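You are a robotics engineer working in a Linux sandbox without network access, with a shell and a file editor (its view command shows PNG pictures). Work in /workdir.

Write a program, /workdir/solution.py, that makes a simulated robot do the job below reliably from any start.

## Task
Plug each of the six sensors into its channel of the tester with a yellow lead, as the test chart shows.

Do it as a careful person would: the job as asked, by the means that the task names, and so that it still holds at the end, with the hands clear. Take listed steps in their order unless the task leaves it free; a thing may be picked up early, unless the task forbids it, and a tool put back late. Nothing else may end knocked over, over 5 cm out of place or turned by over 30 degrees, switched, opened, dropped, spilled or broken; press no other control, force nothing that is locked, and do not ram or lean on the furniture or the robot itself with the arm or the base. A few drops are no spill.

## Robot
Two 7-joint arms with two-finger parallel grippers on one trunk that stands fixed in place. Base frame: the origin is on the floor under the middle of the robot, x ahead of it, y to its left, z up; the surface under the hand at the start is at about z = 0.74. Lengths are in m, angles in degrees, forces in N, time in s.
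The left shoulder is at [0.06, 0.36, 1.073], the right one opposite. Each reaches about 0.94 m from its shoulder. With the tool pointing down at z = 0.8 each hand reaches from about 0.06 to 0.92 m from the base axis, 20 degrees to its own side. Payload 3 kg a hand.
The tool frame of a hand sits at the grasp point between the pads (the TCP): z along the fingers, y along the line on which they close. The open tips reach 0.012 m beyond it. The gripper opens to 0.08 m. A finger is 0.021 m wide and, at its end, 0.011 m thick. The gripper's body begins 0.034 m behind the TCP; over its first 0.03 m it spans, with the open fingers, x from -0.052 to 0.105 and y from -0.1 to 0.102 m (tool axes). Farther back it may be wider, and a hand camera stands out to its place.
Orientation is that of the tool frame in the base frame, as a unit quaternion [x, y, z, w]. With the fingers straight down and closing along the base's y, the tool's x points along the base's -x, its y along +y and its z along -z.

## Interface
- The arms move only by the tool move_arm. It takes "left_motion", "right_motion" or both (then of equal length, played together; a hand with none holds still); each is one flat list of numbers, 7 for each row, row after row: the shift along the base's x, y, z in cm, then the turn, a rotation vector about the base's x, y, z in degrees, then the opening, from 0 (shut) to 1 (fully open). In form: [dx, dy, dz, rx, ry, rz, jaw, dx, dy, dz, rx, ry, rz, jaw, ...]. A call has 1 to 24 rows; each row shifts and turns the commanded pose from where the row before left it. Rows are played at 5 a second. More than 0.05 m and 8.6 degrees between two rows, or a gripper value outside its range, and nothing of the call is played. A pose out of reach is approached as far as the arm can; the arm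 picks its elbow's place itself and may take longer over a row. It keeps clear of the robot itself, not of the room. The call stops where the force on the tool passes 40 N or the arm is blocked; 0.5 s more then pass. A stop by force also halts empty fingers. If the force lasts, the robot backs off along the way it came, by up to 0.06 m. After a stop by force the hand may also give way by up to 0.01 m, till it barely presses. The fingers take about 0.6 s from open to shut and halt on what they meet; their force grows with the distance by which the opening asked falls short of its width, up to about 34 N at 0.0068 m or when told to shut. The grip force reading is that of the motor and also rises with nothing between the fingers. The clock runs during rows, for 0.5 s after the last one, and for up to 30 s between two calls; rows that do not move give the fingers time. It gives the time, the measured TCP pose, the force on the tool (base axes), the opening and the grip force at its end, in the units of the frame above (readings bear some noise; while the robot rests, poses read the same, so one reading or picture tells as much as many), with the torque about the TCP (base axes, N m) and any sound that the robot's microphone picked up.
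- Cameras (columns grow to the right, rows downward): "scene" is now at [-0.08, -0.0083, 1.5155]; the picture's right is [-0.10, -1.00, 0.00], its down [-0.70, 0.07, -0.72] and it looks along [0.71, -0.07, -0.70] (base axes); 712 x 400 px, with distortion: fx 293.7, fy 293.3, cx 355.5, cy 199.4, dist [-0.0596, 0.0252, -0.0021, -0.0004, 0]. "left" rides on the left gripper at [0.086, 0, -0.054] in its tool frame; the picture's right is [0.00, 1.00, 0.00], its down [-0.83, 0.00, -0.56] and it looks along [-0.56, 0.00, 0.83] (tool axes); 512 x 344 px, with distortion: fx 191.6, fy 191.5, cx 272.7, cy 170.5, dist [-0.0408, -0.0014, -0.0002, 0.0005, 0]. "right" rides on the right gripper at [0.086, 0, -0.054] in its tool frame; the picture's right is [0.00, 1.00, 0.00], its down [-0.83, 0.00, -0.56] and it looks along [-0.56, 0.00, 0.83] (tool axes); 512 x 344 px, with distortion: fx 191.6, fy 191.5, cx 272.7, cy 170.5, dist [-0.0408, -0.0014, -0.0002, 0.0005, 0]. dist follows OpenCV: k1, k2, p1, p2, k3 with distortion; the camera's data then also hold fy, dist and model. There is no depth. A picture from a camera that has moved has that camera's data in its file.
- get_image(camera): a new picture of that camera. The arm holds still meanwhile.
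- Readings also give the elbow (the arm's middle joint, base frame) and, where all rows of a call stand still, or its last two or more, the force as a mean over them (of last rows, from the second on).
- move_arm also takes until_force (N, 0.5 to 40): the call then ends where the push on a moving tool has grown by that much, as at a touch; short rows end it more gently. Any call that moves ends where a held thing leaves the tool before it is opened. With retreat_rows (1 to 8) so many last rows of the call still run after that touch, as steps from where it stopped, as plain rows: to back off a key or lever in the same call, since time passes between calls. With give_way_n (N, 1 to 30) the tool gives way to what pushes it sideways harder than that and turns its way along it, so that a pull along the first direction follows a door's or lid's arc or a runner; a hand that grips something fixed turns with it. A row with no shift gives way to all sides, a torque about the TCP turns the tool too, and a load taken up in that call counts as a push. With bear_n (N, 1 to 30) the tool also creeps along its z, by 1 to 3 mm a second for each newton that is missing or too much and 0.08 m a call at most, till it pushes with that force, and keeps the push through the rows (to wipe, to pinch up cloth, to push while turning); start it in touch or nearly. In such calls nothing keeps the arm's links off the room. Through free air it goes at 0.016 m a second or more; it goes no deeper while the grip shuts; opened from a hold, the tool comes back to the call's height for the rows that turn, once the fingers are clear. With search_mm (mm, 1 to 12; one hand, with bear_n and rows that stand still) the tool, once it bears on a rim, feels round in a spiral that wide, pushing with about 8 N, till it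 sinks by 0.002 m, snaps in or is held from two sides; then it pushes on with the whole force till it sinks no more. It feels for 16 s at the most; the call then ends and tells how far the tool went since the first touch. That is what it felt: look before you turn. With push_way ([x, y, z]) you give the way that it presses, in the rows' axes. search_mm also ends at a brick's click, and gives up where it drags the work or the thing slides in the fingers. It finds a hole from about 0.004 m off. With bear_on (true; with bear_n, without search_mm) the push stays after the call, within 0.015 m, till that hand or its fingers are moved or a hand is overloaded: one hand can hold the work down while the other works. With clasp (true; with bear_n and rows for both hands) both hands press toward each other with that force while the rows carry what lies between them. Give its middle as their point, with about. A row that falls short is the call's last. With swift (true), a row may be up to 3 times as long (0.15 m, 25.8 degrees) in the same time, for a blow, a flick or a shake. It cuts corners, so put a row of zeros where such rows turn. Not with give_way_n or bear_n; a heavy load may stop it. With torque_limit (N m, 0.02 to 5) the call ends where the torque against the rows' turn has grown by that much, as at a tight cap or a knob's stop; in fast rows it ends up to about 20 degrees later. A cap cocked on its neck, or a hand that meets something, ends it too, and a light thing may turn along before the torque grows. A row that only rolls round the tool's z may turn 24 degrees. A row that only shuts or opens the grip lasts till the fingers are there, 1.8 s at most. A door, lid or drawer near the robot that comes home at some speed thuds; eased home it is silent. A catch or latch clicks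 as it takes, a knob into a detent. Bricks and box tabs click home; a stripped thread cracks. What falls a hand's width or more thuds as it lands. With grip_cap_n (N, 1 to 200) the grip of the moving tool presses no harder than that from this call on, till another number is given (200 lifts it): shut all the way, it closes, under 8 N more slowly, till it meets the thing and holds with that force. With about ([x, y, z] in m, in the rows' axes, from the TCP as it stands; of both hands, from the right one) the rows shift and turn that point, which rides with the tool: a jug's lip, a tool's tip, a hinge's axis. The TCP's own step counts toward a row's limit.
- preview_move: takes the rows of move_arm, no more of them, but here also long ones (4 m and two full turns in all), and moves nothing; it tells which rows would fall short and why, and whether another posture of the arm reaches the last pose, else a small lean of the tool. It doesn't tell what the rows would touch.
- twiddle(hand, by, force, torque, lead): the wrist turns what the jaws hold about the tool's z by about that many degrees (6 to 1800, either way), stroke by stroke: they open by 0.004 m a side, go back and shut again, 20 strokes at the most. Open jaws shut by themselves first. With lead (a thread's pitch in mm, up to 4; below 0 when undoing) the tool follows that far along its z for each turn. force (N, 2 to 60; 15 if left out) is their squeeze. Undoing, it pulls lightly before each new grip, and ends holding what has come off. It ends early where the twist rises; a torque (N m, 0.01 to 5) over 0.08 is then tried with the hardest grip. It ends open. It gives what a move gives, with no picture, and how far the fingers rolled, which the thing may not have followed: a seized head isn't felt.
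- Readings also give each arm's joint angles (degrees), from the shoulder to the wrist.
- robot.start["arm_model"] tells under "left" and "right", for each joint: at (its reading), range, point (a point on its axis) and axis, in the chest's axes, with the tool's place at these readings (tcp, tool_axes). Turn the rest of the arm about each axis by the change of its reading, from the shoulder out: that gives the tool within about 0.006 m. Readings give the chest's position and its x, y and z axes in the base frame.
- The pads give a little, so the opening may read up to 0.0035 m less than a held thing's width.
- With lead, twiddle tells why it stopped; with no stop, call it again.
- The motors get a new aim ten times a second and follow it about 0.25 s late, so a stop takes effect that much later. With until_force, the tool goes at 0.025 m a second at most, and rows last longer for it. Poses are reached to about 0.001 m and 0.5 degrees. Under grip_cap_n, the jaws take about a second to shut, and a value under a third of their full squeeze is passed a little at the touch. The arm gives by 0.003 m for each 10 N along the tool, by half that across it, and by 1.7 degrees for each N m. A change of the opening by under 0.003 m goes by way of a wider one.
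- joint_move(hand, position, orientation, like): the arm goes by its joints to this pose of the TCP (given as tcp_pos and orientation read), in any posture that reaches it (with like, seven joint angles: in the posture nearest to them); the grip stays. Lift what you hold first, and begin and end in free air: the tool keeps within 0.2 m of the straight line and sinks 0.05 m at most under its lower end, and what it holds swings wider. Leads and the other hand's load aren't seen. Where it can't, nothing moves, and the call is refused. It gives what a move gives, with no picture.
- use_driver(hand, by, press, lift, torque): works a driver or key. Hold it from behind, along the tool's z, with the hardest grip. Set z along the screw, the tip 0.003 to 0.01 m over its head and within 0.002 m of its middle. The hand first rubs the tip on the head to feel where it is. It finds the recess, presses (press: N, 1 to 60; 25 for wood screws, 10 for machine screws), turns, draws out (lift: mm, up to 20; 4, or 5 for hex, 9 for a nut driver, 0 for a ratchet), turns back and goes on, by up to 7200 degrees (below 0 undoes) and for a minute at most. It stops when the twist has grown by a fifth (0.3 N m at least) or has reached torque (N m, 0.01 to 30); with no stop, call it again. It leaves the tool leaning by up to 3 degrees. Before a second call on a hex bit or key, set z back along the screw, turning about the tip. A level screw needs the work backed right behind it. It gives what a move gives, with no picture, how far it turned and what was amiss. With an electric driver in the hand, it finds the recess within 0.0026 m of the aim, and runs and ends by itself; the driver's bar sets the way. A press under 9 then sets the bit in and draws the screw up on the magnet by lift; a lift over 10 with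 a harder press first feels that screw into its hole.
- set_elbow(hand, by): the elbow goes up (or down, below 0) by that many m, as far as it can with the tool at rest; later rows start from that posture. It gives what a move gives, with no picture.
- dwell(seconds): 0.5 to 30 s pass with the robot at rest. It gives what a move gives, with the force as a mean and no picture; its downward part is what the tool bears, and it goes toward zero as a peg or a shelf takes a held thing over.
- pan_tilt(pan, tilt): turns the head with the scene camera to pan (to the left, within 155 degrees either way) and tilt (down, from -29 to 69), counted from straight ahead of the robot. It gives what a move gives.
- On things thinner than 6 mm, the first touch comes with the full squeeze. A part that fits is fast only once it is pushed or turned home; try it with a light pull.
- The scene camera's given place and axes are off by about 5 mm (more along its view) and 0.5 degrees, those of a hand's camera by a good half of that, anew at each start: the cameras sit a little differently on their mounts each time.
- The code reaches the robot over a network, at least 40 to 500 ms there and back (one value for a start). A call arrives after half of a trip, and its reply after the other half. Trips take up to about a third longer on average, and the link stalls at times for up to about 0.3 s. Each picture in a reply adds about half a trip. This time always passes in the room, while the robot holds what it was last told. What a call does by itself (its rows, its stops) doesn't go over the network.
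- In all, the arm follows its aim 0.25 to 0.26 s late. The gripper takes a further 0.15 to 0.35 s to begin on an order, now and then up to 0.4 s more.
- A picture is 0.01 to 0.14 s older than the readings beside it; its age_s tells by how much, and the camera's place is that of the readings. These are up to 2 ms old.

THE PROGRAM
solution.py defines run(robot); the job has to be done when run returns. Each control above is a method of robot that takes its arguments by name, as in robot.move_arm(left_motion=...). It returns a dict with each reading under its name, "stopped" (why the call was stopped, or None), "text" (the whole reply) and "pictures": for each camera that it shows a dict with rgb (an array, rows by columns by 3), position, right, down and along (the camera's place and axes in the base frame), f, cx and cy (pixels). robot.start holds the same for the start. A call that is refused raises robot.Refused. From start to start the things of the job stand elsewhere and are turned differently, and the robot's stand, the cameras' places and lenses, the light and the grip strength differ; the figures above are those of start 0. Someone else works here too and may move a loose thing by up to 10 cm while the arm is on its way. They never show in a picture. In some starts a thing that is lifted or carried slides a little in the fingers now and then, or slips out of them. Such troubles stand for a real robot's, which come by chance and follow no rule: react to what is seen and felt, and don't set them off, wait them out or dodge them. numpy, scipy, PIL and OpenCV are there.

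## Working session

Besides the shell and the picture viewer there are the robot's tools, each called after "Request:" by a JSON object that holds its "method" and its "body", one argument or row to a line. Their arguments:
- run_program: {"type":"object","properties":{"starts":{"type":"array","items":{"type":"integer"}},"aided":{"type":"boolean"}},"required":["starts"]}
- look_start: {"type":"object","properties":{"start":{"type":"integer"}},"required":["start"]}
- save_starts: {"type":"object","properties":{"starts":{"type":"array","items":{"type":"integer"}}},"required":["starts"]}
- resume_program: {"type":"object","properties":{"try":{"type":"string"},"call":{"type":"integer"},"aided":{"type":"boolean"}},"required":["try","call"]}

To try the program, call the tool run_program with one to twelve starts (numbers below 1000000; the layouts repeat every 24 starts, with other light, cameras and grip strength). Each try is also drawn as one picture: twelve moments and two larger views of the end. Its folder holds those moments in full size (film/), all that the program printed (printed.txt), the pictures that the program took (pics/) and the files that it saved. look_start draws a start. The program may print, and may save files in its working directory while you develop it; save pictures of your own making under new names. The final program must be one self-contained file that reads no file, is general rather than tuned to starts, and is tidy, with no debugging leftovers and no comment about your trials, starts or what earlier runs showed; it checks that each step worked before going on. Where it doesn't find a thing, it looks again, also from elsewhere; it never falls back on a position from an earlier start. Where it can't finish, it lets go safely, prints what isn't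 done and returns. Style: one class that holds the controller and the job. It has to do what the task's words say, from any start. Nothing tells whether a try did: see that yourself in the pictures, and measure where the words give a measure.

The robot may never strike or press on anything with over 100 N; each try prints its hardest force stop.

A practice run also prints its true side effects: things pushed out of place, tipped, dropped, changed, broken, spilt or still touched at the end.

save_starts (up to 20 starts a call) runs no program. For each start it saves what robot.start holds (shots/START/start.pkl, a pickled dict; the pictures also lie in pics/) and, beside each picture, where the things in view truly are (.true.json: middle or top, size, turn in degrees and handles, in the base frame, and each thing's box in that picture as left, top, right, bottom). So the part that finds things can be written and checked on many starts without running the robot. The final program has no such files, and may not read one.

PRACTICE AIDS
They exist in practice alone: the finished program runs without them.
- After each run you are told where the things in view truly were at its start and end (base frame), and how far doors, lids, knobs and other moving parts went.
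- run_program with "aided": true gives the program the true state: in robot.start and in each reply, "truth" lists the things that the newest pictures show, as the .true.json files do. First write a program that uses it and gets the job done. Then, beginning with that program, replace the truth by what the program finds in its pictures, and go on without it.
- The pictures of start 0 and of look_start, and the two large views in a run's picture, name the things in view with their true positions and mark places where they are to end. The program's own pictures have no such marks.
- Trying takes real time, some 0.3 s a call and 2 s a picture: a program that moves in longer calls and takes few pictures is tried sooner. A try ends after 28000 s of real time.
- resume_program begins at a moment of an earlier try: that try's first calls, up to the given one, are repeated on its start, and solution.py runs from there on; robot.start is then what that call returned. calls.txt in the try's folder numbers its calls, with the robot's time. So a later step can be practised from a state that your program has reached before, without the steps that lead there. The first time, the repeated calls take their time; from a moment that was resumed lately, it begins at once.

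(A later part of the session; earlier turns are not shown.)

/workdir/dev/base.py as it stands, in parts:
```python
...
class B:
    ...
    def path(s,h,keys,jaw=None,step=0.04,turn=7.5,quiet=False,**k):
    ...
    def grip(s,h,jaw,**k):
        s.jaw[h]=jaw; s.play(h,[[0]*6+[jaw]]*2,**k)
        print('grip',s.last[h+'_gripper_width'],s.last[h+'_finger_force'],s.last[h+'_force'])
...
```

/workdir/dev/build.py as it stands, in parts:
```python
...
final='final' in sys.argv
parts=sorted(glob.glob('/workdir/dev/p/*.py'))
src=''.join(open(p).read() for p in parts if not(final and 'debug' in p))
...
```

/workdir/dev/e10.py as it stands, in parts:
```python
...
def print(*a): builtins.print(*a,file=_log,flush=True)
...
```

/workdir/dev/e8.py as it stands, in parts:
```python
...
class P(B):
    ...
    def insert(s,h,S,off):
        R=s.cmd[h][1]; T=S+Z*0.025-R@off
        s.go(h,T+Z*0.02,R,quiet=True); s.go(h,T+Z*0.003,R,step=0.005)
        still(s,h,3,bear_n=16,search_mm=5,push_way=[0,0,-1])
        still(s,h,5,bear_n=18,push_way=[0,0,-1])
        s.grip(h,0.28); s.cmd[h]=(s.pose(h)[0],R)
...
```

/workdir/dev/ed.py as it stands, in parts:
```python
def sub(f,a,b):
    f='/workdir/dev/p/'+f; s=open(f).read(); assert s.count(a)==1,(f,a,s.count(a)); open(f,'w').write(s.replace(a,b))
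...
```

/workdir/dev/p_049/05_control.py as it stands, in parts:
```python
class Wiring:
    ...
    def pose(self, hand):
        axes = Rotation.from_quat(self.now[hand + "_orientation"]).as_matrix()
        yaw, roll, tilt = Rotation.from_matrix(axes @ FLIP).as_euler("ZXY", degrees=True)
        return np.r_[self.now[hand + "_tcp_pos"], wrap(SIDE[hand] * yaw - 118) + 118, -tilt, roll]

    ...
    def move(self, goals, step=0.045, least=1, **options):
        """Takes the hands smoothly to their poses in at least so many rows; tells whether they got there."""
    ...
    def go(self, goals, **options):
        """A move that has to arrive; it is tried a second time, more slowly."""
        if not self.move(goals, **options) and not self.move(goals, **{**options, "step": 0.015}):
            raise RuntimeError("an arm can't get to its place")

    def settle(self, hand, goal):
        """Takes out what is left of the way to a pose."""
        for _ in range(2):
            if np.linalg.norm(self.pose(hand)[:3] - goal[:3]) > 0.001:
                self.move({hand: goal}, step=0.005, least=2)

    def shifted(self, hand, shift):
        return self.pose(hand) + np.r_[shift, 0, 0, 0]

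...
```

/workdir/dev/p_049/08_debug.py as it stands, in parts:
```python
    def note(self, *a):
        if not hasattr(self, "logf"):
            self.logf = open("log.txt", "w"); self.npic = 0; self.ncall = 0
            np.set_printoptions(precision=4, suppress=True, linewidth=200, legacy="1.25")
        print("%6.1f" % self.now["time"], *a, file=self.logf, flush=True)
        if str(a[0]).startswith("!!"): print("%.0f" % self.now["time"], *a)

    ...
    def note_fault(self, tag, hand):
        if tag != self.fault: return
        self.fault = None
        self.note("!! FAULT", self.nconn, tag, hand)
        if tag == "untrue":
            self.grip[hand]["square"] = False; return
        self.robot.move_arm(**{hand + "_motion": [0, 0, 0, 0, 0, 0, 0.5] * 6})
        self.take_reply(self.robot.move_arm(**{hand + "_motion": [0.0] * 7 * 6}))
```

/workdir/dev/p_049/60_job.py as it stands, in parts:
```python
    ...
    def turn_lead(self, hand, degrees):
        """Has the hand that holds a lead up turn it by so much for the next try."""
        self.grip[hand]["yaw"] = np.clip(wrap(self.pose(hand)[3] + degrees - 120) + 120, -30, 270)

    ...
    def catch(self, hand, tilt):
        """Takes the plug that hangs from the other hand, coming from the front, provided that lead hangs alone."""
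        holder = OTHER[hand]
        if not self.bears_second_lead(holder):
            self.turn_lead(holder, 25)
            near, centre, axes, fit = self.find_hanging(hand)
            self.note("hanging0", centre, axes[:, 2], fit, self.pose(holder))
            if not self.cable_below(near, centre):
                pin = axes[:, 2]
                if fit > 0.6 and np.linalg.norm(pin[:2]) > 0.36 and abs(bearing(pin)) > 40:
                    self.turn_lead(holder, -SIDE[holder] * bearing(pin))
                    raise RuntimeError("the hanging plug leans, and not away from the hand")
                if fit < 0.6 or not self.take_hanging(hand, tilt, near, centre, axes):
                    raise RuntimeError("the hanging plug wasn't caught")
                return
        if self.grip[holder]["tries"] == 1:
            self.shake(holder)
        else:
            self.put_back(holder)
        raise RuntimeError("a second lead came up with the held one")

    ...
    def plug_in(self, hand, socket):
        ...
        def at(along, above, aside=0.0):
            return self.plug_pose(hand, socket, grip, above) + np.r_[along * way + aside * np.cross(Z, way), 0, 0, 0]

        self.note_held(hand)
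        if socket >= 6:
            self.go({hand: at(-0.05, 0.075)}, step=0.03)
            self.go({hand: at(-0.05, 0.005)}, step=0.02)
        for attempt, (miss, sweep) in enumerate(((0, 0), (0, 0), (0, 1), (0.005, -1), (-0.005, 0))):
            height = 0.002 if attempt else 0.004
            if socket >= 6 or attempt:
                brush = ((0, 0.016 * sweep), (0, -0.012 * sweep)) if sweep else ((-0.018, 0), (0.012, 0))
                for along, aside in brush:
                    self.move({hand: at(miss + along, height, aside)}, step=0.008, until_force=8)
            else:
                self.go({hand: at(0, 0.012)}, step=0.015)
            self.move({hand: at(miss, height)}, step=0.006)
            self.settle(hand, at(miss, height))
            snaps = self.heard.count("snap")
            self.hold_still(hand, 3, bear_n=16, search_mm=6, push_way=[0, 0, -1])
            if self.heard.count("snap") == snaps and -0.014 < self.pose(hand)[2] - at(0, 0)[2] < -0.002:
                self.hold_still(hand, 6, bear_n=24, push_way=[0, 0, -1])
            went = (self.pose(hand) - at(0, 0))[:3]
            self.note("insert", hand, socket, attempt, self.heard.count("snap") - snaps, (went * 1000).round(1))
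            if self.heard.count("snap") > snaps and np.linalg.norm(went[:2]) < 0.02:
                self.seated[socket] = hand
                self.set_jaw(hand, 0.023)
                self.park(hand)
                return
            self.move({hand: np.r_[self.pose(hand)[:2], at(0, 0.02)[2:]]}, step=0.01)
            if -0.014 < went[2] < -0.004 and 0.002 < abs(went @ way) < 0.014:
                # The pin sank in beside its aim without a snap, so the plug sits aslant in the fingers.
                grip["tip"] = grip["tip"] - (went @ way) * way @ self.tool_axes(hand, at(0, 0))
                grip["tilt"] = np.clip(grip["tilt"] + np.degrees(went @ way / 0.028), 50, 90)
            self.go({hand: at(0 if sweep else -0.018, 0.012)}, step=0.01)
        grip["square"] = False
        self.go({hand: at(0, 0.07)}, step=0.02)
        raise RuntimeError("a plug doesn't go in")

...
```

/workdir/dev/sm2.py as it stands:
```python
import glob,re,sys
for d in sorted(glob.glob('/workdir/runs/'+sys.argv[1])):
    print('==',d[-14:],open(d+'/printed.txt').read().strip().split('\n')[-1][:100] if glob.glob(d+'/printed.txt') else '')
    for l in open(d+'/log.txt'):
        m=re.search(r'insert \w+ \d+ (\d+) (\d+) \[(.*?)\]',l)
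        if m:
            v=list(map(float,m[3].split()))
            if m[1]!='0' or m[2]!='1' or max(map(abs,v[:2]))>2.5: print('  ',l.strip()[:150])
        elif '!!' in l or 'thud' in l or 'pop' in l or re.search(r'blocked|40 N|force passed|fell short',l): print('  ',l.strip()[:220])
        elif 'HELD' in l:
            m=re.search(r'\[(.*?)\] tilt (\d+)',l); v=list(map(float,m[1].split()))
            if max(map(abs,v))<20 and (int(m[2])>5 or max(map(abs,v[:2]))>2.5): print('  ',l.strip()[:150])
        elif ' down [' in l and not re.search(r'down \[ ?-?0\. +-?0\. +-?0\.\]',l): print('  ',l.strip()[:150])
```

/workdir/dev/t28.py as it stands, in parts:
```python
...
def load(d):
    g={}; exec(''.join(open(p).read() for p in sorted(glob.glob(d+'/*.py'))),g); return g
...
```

```bash
cd /workdir; python3 - <<'EOF'
import pickle
d=pickle.load(open('runs/050_start3530/p058.pkl','rb'))
print({k:v for k,v in d[1].items() if 'width' in k or 'finger' in k})
from PIL import Image
Image.fromarray(d[0]['rgb']).resize((1024,688)).save('v/slid.png')
EOF
python3 dev/sm2.py '050_start3537' | cut -c1-200; grep -n "hanging\|spot\|can't get" runs/050_start3537/log.txt | grep -v spot | cut -c1-200 | sed -n 1,60p
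```

```text
{'left_gripper_width': 0.003, 'left_finger_force': 43.0, 'right_gripper_width': 0.0126, 'right_finger_force': 42.9}
== /050_start3537 All six sensors are connected.
   114.3 !! FAULT 0 top6 right
   118.9 !! setback a plug slipped out of the right hand
   176.8 !! setback the hanging plug leans, and not away from the hand
   215.9 !! setback the hanging plug wasn't caught
   249.2 !! setback the hanging plug wasn't caught
   282.2 !! setback the hanging plug wasn't caught
   314.4 !! setback the hanging plug wasn't caught
   347.5 !! setback the hanging plug wasn't caught
   651.6 !! FAULT 2 hung right
   656.1 !! setback a plug slipped out of the right hand
   713.9 !! setback the hanging plug leans, and not away from the hand
   749.8 !! setback an arm can't get to its place
   788.3 HELD left true-mine [-0.3 -0.1 -0. ] tilt 18 yaw 165.0
   1024.8 !! setback the hanging plug leans, and not away from the hand
   1062.4 !! setback the hanging plug wasn't caught
   1099.1 HELD right true-mine [-0.3  0.4  0.8] tilt 34 yaw 2.0
   1126.1 !! FAULT 4 top5 right
   1130.6 !! setback a plug slipped out of the right hand
   1188.2 !! setback the hanging plug wasn't found
   1224.6 !! setback the hanging plug wasn't found
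   1260.8 !! setback the hanging plug wasn't found
   1323.1 !! setback the fingers didn't get the plug
   1398.3 HELD right true-mine [ 9.  -1.9  0.1] tilt 0 yaw -100.0
   1428.8 HELD right true-mine [-0.1  9.5 -0.9] tilt 2 yaw 2.0
   1448.8 insert right 5 0 0 [ 4.7  7.4 -0. ]
   1466.0 insert right 5 1 1 [ 0.9 -8.1 -9.3]
   1481.2 HELD left true-mine [-0.8  0.2  1.6] tilt 7 yaw 0.0
   1547.5 !! setback the hanging plug leans, and not away from the hand
   1588.4 !! setback the hanging plug wasn't caught
   1611.3 !! setback the hanging plug wasn't caught
   1634.8 !! setback the hanging plug leans, and not away from the hand
   1659.8 !! setback the hanging plug wasn't caught
   1683.8 !! setback the hanging plug wasn't caught
   1733.6 !! setback the plug isn't where it was
   1760.5 down [-0.0449 -0.0034 -0.    ] [ 0.      0.0002 -0.0011  0.1463 -0.0658 -0.034 ] [-0.8, -0.6, 1.0]
   1805.3 !! setback the hanging plug leans, and not away from the hand
   1840.8 !! setback the hanging plug wasn't caught
   1873.5 HELD right true-mine [1.4 0.  0.5] tilt 32 yaw 90.0
   1919.2 !! setback the hanging plug leans, and not away from the hand
   1955.9 HELD left true-mine [0.8 0.5 0.9] tilt 27 yaw -89.0
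   2010.1 HELD right true-mine [1.5 0.  0.7] tilt 6 yaw 90.0
55:  88.9 hanging0 [ 0.6571 -0.2509  0.9414] [-0.015  -0.0026 -0.9999] 0.9454759441652397 [ 0.6599 -0.1812  1.3116 90.1621  0.1621  0.0002]
57:  88.9 hanging [ 0.6571 -0.2509  0.9414] 0.6659771598695841 [-0.015  -0.0026 -0.9999]
60:  91.6 hanging [ 0.6575 -0.2513  0.941 ] 0.06402187271015691 0.9489849388868175 [-0.0149 -0.0051 -0.9999]
93: 176.8 hanging0 [0.6548 0.2314 0.9656] [-0.595   0.0019 -0.8037] 0.7134591715430301 [ 0.6552  0.1805  1.3172 90.4049 -0.0807  0.0813]
95: 176.8 !! setback the hanging plug leans, and not away from the hand
108: 205.7 hanging0 [0.6533 0.2772 0.9628] [ 0.5952  0.0017 -0.8036] 0.8765064686307097 [  0.6555   0.3198   1.3141 269.8379  -0.0002   0.1621]
110: 205.7 hanging [0.6533 0.2772 0.9628] -21.928836703684464 [ 0.5952  0.0017 -0.8036]
113: 210.1 hanging [0.6697 0.2968 0.9435] 26.19899506852518 0.13754839106630334 [ 0.5281 -0.3068 -0.7918]
115: 215.9 !! setback the hanging plug wasn't caught
128: 238.7 hanging0 [0.6549 0.2769 0.9646] [ 0.5965  0.0119 -0.8025] 0.8861908423912063 [  0.6564   0.3199   1.3165 270.162    0.0809  -0.0812]
130: 238.7 hanging [0.6549 0.2769 0.9646] -21.48703765846066 [ 0.5965  0.0119 -0.8025]
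133: 243.4 hanging [0.6782 0.3071 0.936 ] 30.390921462927395 0.18948623545426946 [ 0.554  -0.261  -0.7905]
135: 249.2 !! setback the hanging plug wasn't caught
148: 272.3 hanging0 [0.6535 0.2758 0.9637] [ 0.5961  0.0044 -0.8029] 0.8910408706426821 [  0.6552   0.3186   1.3154 269.5951   0.0006  -0.162 ]
150: 272.3 hanging [0.6535 0.2758 0.9637] -21.844902530552496 [ 0.5961  0.0044 -0.8029]
153: 276.9 hanging [0.6762 0.3107 0.9348] 32.62832778736035 0.18549871332896128 [ 0.5785 -0.1647 -0.7989]
155: 282.2 !! setback the hanging plug wasn't caught
168: 304.8 hanging0 [0.654  0.2781 0.9636] [ 0.5957  0.0054 -0.8032] 0.8755322041113958 [  0.6551   0.3211   1.3151 270.0824   0.4052   0.4046]
170: 304.8 hanging [0.654  0.2781 0.9636] -21.362603676398383 [ 0.5957  0.0054 -0.8032]
173: 308.9 hanging [0.6697 0.2971 0.945 ] 40.06380338255187 0.1153583458138151 [ 0.5152 -0.3582 -0.7786]
175: 314.4 !! setback the hanging plug wasn't caught
188: 337.1 hanging0 [0.6545 0.2775 0.9632] [ 0.5962  0.004  -0.8028] 0.8876164990385149 [  0.6565   0.3207   1.315  270.0001  -0.081   -0.081 ]
190: 337.1 hanging [0.6545 0.2775 0.9632] -21.998978055252433 [ 0.5962  0.004  -0.8028]
193: 341.7 hanging [0.6711 0.2978 0.9432] 29.01202203529334 0.11368278767658868 [ 0.5372 -0.3003 -0.7881]
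195: 347.5 !! setback the hanging plug wasn't caught
234: 436.7 hanging0 [ 0.6536 -0.2501  0.9428] [-0.0047 -0.0036 -1.    ] 0.943575590453865 [ 0.6615 -0.1815  1.3114 90.081   0.081  -0.0809]
236: 436.7 hanging [ 0.6536 -0.2501  0.9428] -14.121223234953035 [-0.0047 -0.0036 -1.    ]
239: 439.9 hanging [ 0.6538 -0.2504  0.9424] -14.44656657830707 0.9426779651831533 [-0.008  -0.0005 -1.    ]
299: 557.4 hanging0 [0.6517 0.2487 0.9386] [-0.004  -0.0011 -1.    ] 0.942687543276915 [ 0.6607  0.1794  1.3113 90.3242  0.1621 -0.0005]
301: 557.4 hanging [0.6517 0.2487 0.9386] 17.821902873995484 [-0.004  -0.0011 -1.    ]
304: 560.6 hanging [0.6519 0.2491 0.9381] 16.726591876073243 0.9559401351932372 [-0.0144 -0.0076 -0.9999]
388: 713.9 hanging0 [ 0.6518 -0.2516  0.9472] [-0.1998 -0.3063 -0.9307] 0.9387829411660386 [ 0.6614 -0.1803  1.3105 90.3246  0.3246 -0.1612]
390: 713.9 !! setback the hanging plug leans, and not away from the hand
403: 742.3 hanging0 [ 0.7208 -0.2665  0.9461] [ 0.3553 -0.0459 -0.9336] 0.943916268001854 [  0.6607  -0.2852   1.3097 -30.2691  -0.2512  -0.0508]
405: 742.3 hanging [ 0.7208 -0.2665  0.9461] 8.375191485639185 [ 0.3553 -0.0459 -0.9336]
408: 745.5 hanging [ 0.7215 -0.2673  0.9456] 7.952611938096048 0.9502315300991259 [ 0.3569 -0.0433 -0.9332]
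413: 749.8 !! setback an arm can't get to its place
426: 779.0 hanging0 [ 0.725  -0.2668  0.9447] [ 0.2924 -0.1819 -0.9388] 0.9367318817211304 [ 0.6601 -0.2563  1.3089 -4.8149 -0.1193 -0.1097]
428: 779.0 hanging [ 0.725  -0.2668  0.9447] -14.418174452488373 [ 0.2924 -0.1819 -0.9388]
431: 781.5 hanging [ 0.725  -0.2667  0.945 ] -14.986102821914088 0.9525408117390043 [ 0.3024 -0.1911 -0.9338]
491: 899.5 hanging0 [0.6539 0.2553 0.939 ] [-0.0003  0.0058 -1.    ] 0.9447363059738061 [ 0.6594  0.182   1.3096 89.9999 -0.081   0.081 ]
493: 899.5 hanging [0.6539 0.2553 0.939 ] 14.773352440875406 [-0.0003  0.0058 -1.    ]
496: 901.9 hanging [0.654  0.2555 0.9388] 12.654731680139044 0.9561363744193275 [-0.0045  0.002  -1.    ]
569:1024.8 hanging0 [0.6909 0.2035 0.9833] [-0.2139  0.5597 -0.8006] 0.8674800417176829 [ 0.6599  0.1803  1.3109 90.1619  0.243  -0.0814]
571:1024.8 !! setback the hanging plug leans, and not away from the hand
584:1050.6 hanging0 [0.6672 0.2414 0.9823] [ 0.5854  0.0566 -0.8088] 0.9011254949146361 [  0.6605   0.274    1.31   -20.7328   0.1333  -0.0921]
586:1050.6 hanging [0.6672 0.2414 0.9823] -16.045494949836975 [ 0.5854  0.0566 -0.8088]
589:1056.1 hanging [0.6837 0.2667 0.9647] 25.984991712766018 0.2048215643994702 [ 0.4635 -0.419  -0.7807]
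591:1062.4 !! setback the hanging plug wasn't caught
604:1085.0 hanging0 [0.6809 0.2174 0.9833] [ 0.5373  0.2838 -0.7942] 0.8653985825504377 [ 0.6596  0.2442  1.3113  4.2422 -0.2291  0.0085]
606:1085.0 hanging [0.6809 0.2174 0.9833] 0.92470263136601 [ 0.5373  0.2838 -0.7942]
609:1091.1 hanging [0.6813 0.2181 0.9831] 1.8232067629191064 0.8947330141545604 [ 0.5389  0.2904 -0.7907]
654:1188.2 !! setback the hanging plug wasn't found
679:1224.6 !! setback the hanging plug wasn't found
704:1260.8 !! setback the hanging plug wasn't found
778:1389.8 hanging0 [0.6704 0.2512 0.9385] [ 0.0329 -0.0031 -0.9995] 0.9241642472631508 [ 0.6596  0.1795  1.3105 89.8379  0.0002 -0.1621]
780:1389.8 hanging [0.6704 0.2512 0.9385] -20.64353541681247 [ 0.0329 -0.0031 -0.9995]
783:1392.4 hanging [0.6701 0.2509 0.9389] -18.915702165682973 0.9537263956712498 [ 0.0295 -0.0086 -0.9995]
860:1547.5 hanging0 [0.6917 0.2313 0.9745] [-0.2263 -0.5841 -0.7795] 0.8826793492225651 [ 0.6589  0.1788  1.3096 89.8375  0.3244 -0.1616]
862:1547.5 !! setback the hanging plug leans, and not away from the hand
```

View /workdir/v/slid.png

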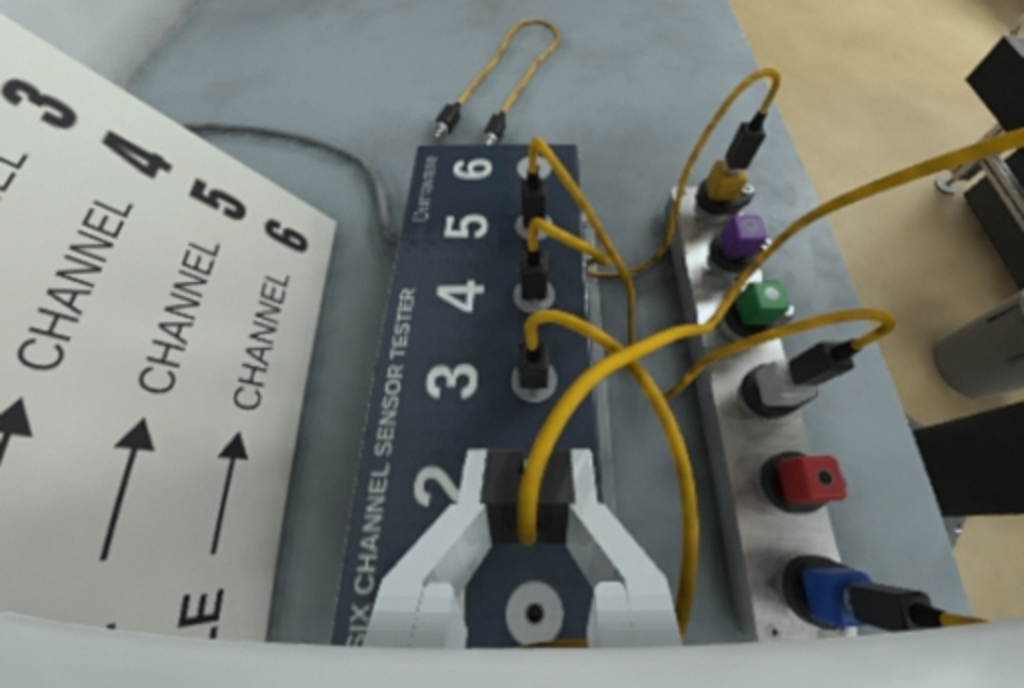

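```bash
cd /workdir/dev; cat > /tmp/e2.py <<'EOF'
import sys; sys.path.insert(0,'/workdir/dev')
from ed import *
sub(J,'''            height = 0.002 if attempt else 0.004
''','''            height, snaps = 0.002 if attempt else 0.004, self.heard.count("snap")
''')
sub(J,'''            else:
                self.go({hand: at(0, 0.012)}, step=0.015)
            self.move({hand: at(miss, height)}, step=0.006)
            self.settle(hand, at(miss, height))
            snaps = self.heard.count("snap")
''','''            if self.move({hand: at(miss, height)}, step=0.006, until_force=8):
                self.settle(hand, at(miss, height))
            self.note("over", grip["square"], ((self.pose(hand) - at(miss, height))[:3] * 1000).round(1))
            if not grip["square"] or np.linalg.norm((self.pose(hand) - at(miss, height))[:3]) > 0.006:
                # The plug has slid too far in the fingers to be pushed on.
                break
''')
sub(J,'''        self.go({hand: at(0, 0.07)}, step=0.02)
''','''        self.go({hand: self.shifted(hand, 0.06 * Z)}, step=0.02)
''')
sub(J,'''            self.turn_lead(holder, 25)
''','''            self.turn_lead(holder, 25 if self.pose(holder)[3] < 180 else -25)
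''')
sub('08_debug.py','''        if tag != self.fault: return
''','''        if self.fault and self.fault.startswith(tag + ":"):
            down, along = map(float, self.fault.split(":")[1:])
            self.note("!! FAULT", self.nconn, self.fault, hand)
            self.fault = None
            g = self.grip[hand]; t = np.radians(g["tilt"])
            g["tip"] = g["tip"] + down / 1000 * np.array([np.sin(t), 0, -np.cos(t)]) + along / 1000 * np.array([np.cos(t), 0, np.sin(t)])
        if tag != self.fault: return
''')
EOF
python3 /tmp/e2.py; sed -n '/def plug_in/,/def unplug/p' p/60_job.py; python3 build.py F=top4:6:0,,low4:6:0,,top4:14:0,,low4:14:0,,top4:3:6,,low4:3:-6,,top6,,top4:-5:0,,low4:-5:5,,top6,
```

```text
    def plug_in(self, hand, socket):
        """Seats the held plug: brushes cables off the socket, feels for the hole and pushes till the plug snaps in."""
        grip = self.grip[hand]
        way = heading(SIDE[hand] * self.plug_pose(hand, socket, grip, 0)[3])

        def at(along, above, aside=0.0):
            return self.plug_pose(hand, socket, grip, above) + np.r_[along * way + aside * np.cross(Z, way), 0, 0, 0]

        self.note_held(hand)
        if socket >= 6:
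            self.go({hand: at(-0.05, 0.075)}, step=0.03)
            self.go({hand: at(-0.05, 0.005)}, step=0.02)
        for attempt, (miss, sweep) in enumerate(((0, 0), (0, 0), (0, 1), (0.005, -1), (-0.005, 0))):
            height, snaps = 0.002 if attempt else 0.004, self.heard.count("snap")
            if socket >= 6 or attempt:
                brush = ((0, 0.016 * sweep), (0, -0.012 * sweep)) if sweep else ((-0.018, 0), (0.012, 0))
                for along, aside in brush:
                    self.move({hand: at(miss + along, height, aside)}, step=0.008, until_force=8)
            if self.move({hand: at(miss, height)}, step=0.006, until_force=8):
                self.settle(hand, at(miss, height))
            self.note("over", grip["square"], ((self.pose(hand) - at(miss, height))[:3] * 1000).round(1))
            if not grip["square"] or np.linalg.norm((self.pose(hand) - at(miss, height))[:3]) > 0.006:
                # The plug has slid too far in the fingers to be pushed on.
                break
            self.hold_still(hand, 3, bear_n=16, search_mm=6, push_way=[0, 0, -1])
            if self.heard.count("snap") == snaps and -0.014 < self.pose(hand)[2] - at(0, 0)[2] < -0.002:
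                self.hold_still(hand, 6, bear_n=24, push_way=[0, 0, -1])
            went = (self.pose(hand) - at(0, 0))[:3]
            self.note("insert", hand, socket, attempt, self.heard.count("snap") - snaps, (went * 1000).round(1))
            if self.heard.count("snap") > snaps and np.linalg.norm(went[:2]) < 0.02:
                self.seated[socket] = hand
                self.set_jaw(hand, 0.023)
                self.park(hand)
                return
            self.move({hand: np.r_[self.pose(hand)[:2], at(0, 0.02)[2:]]}, step=0.01)
            if -0.014 < went[2] < -0.004 and 0.002 < abs(went @ way) < 0.014:
                # The pin sank in beside its aim without a snap, so the plug sits aslant in the fingers.
                grip["tip"] = grip["tip"] - (went @ way) * way @ self.tool_axes(hand, at(0, 0))
                grip["tilt"] = np.clip(grip["tilt"] + np.degrees(went @ way / 0.028), 50, 90)
            self.go({hand: at(0 if sweep else -0.018, 0.012)}, step=0.01)
        grip["square"] = False
        self.go({hand: self.shifted(hand, 0.06 * Z)}, step=0.02)
        raise RuntimeError("a plug doesn't go in")

    def unplug(self, socket):
1275 lines
```

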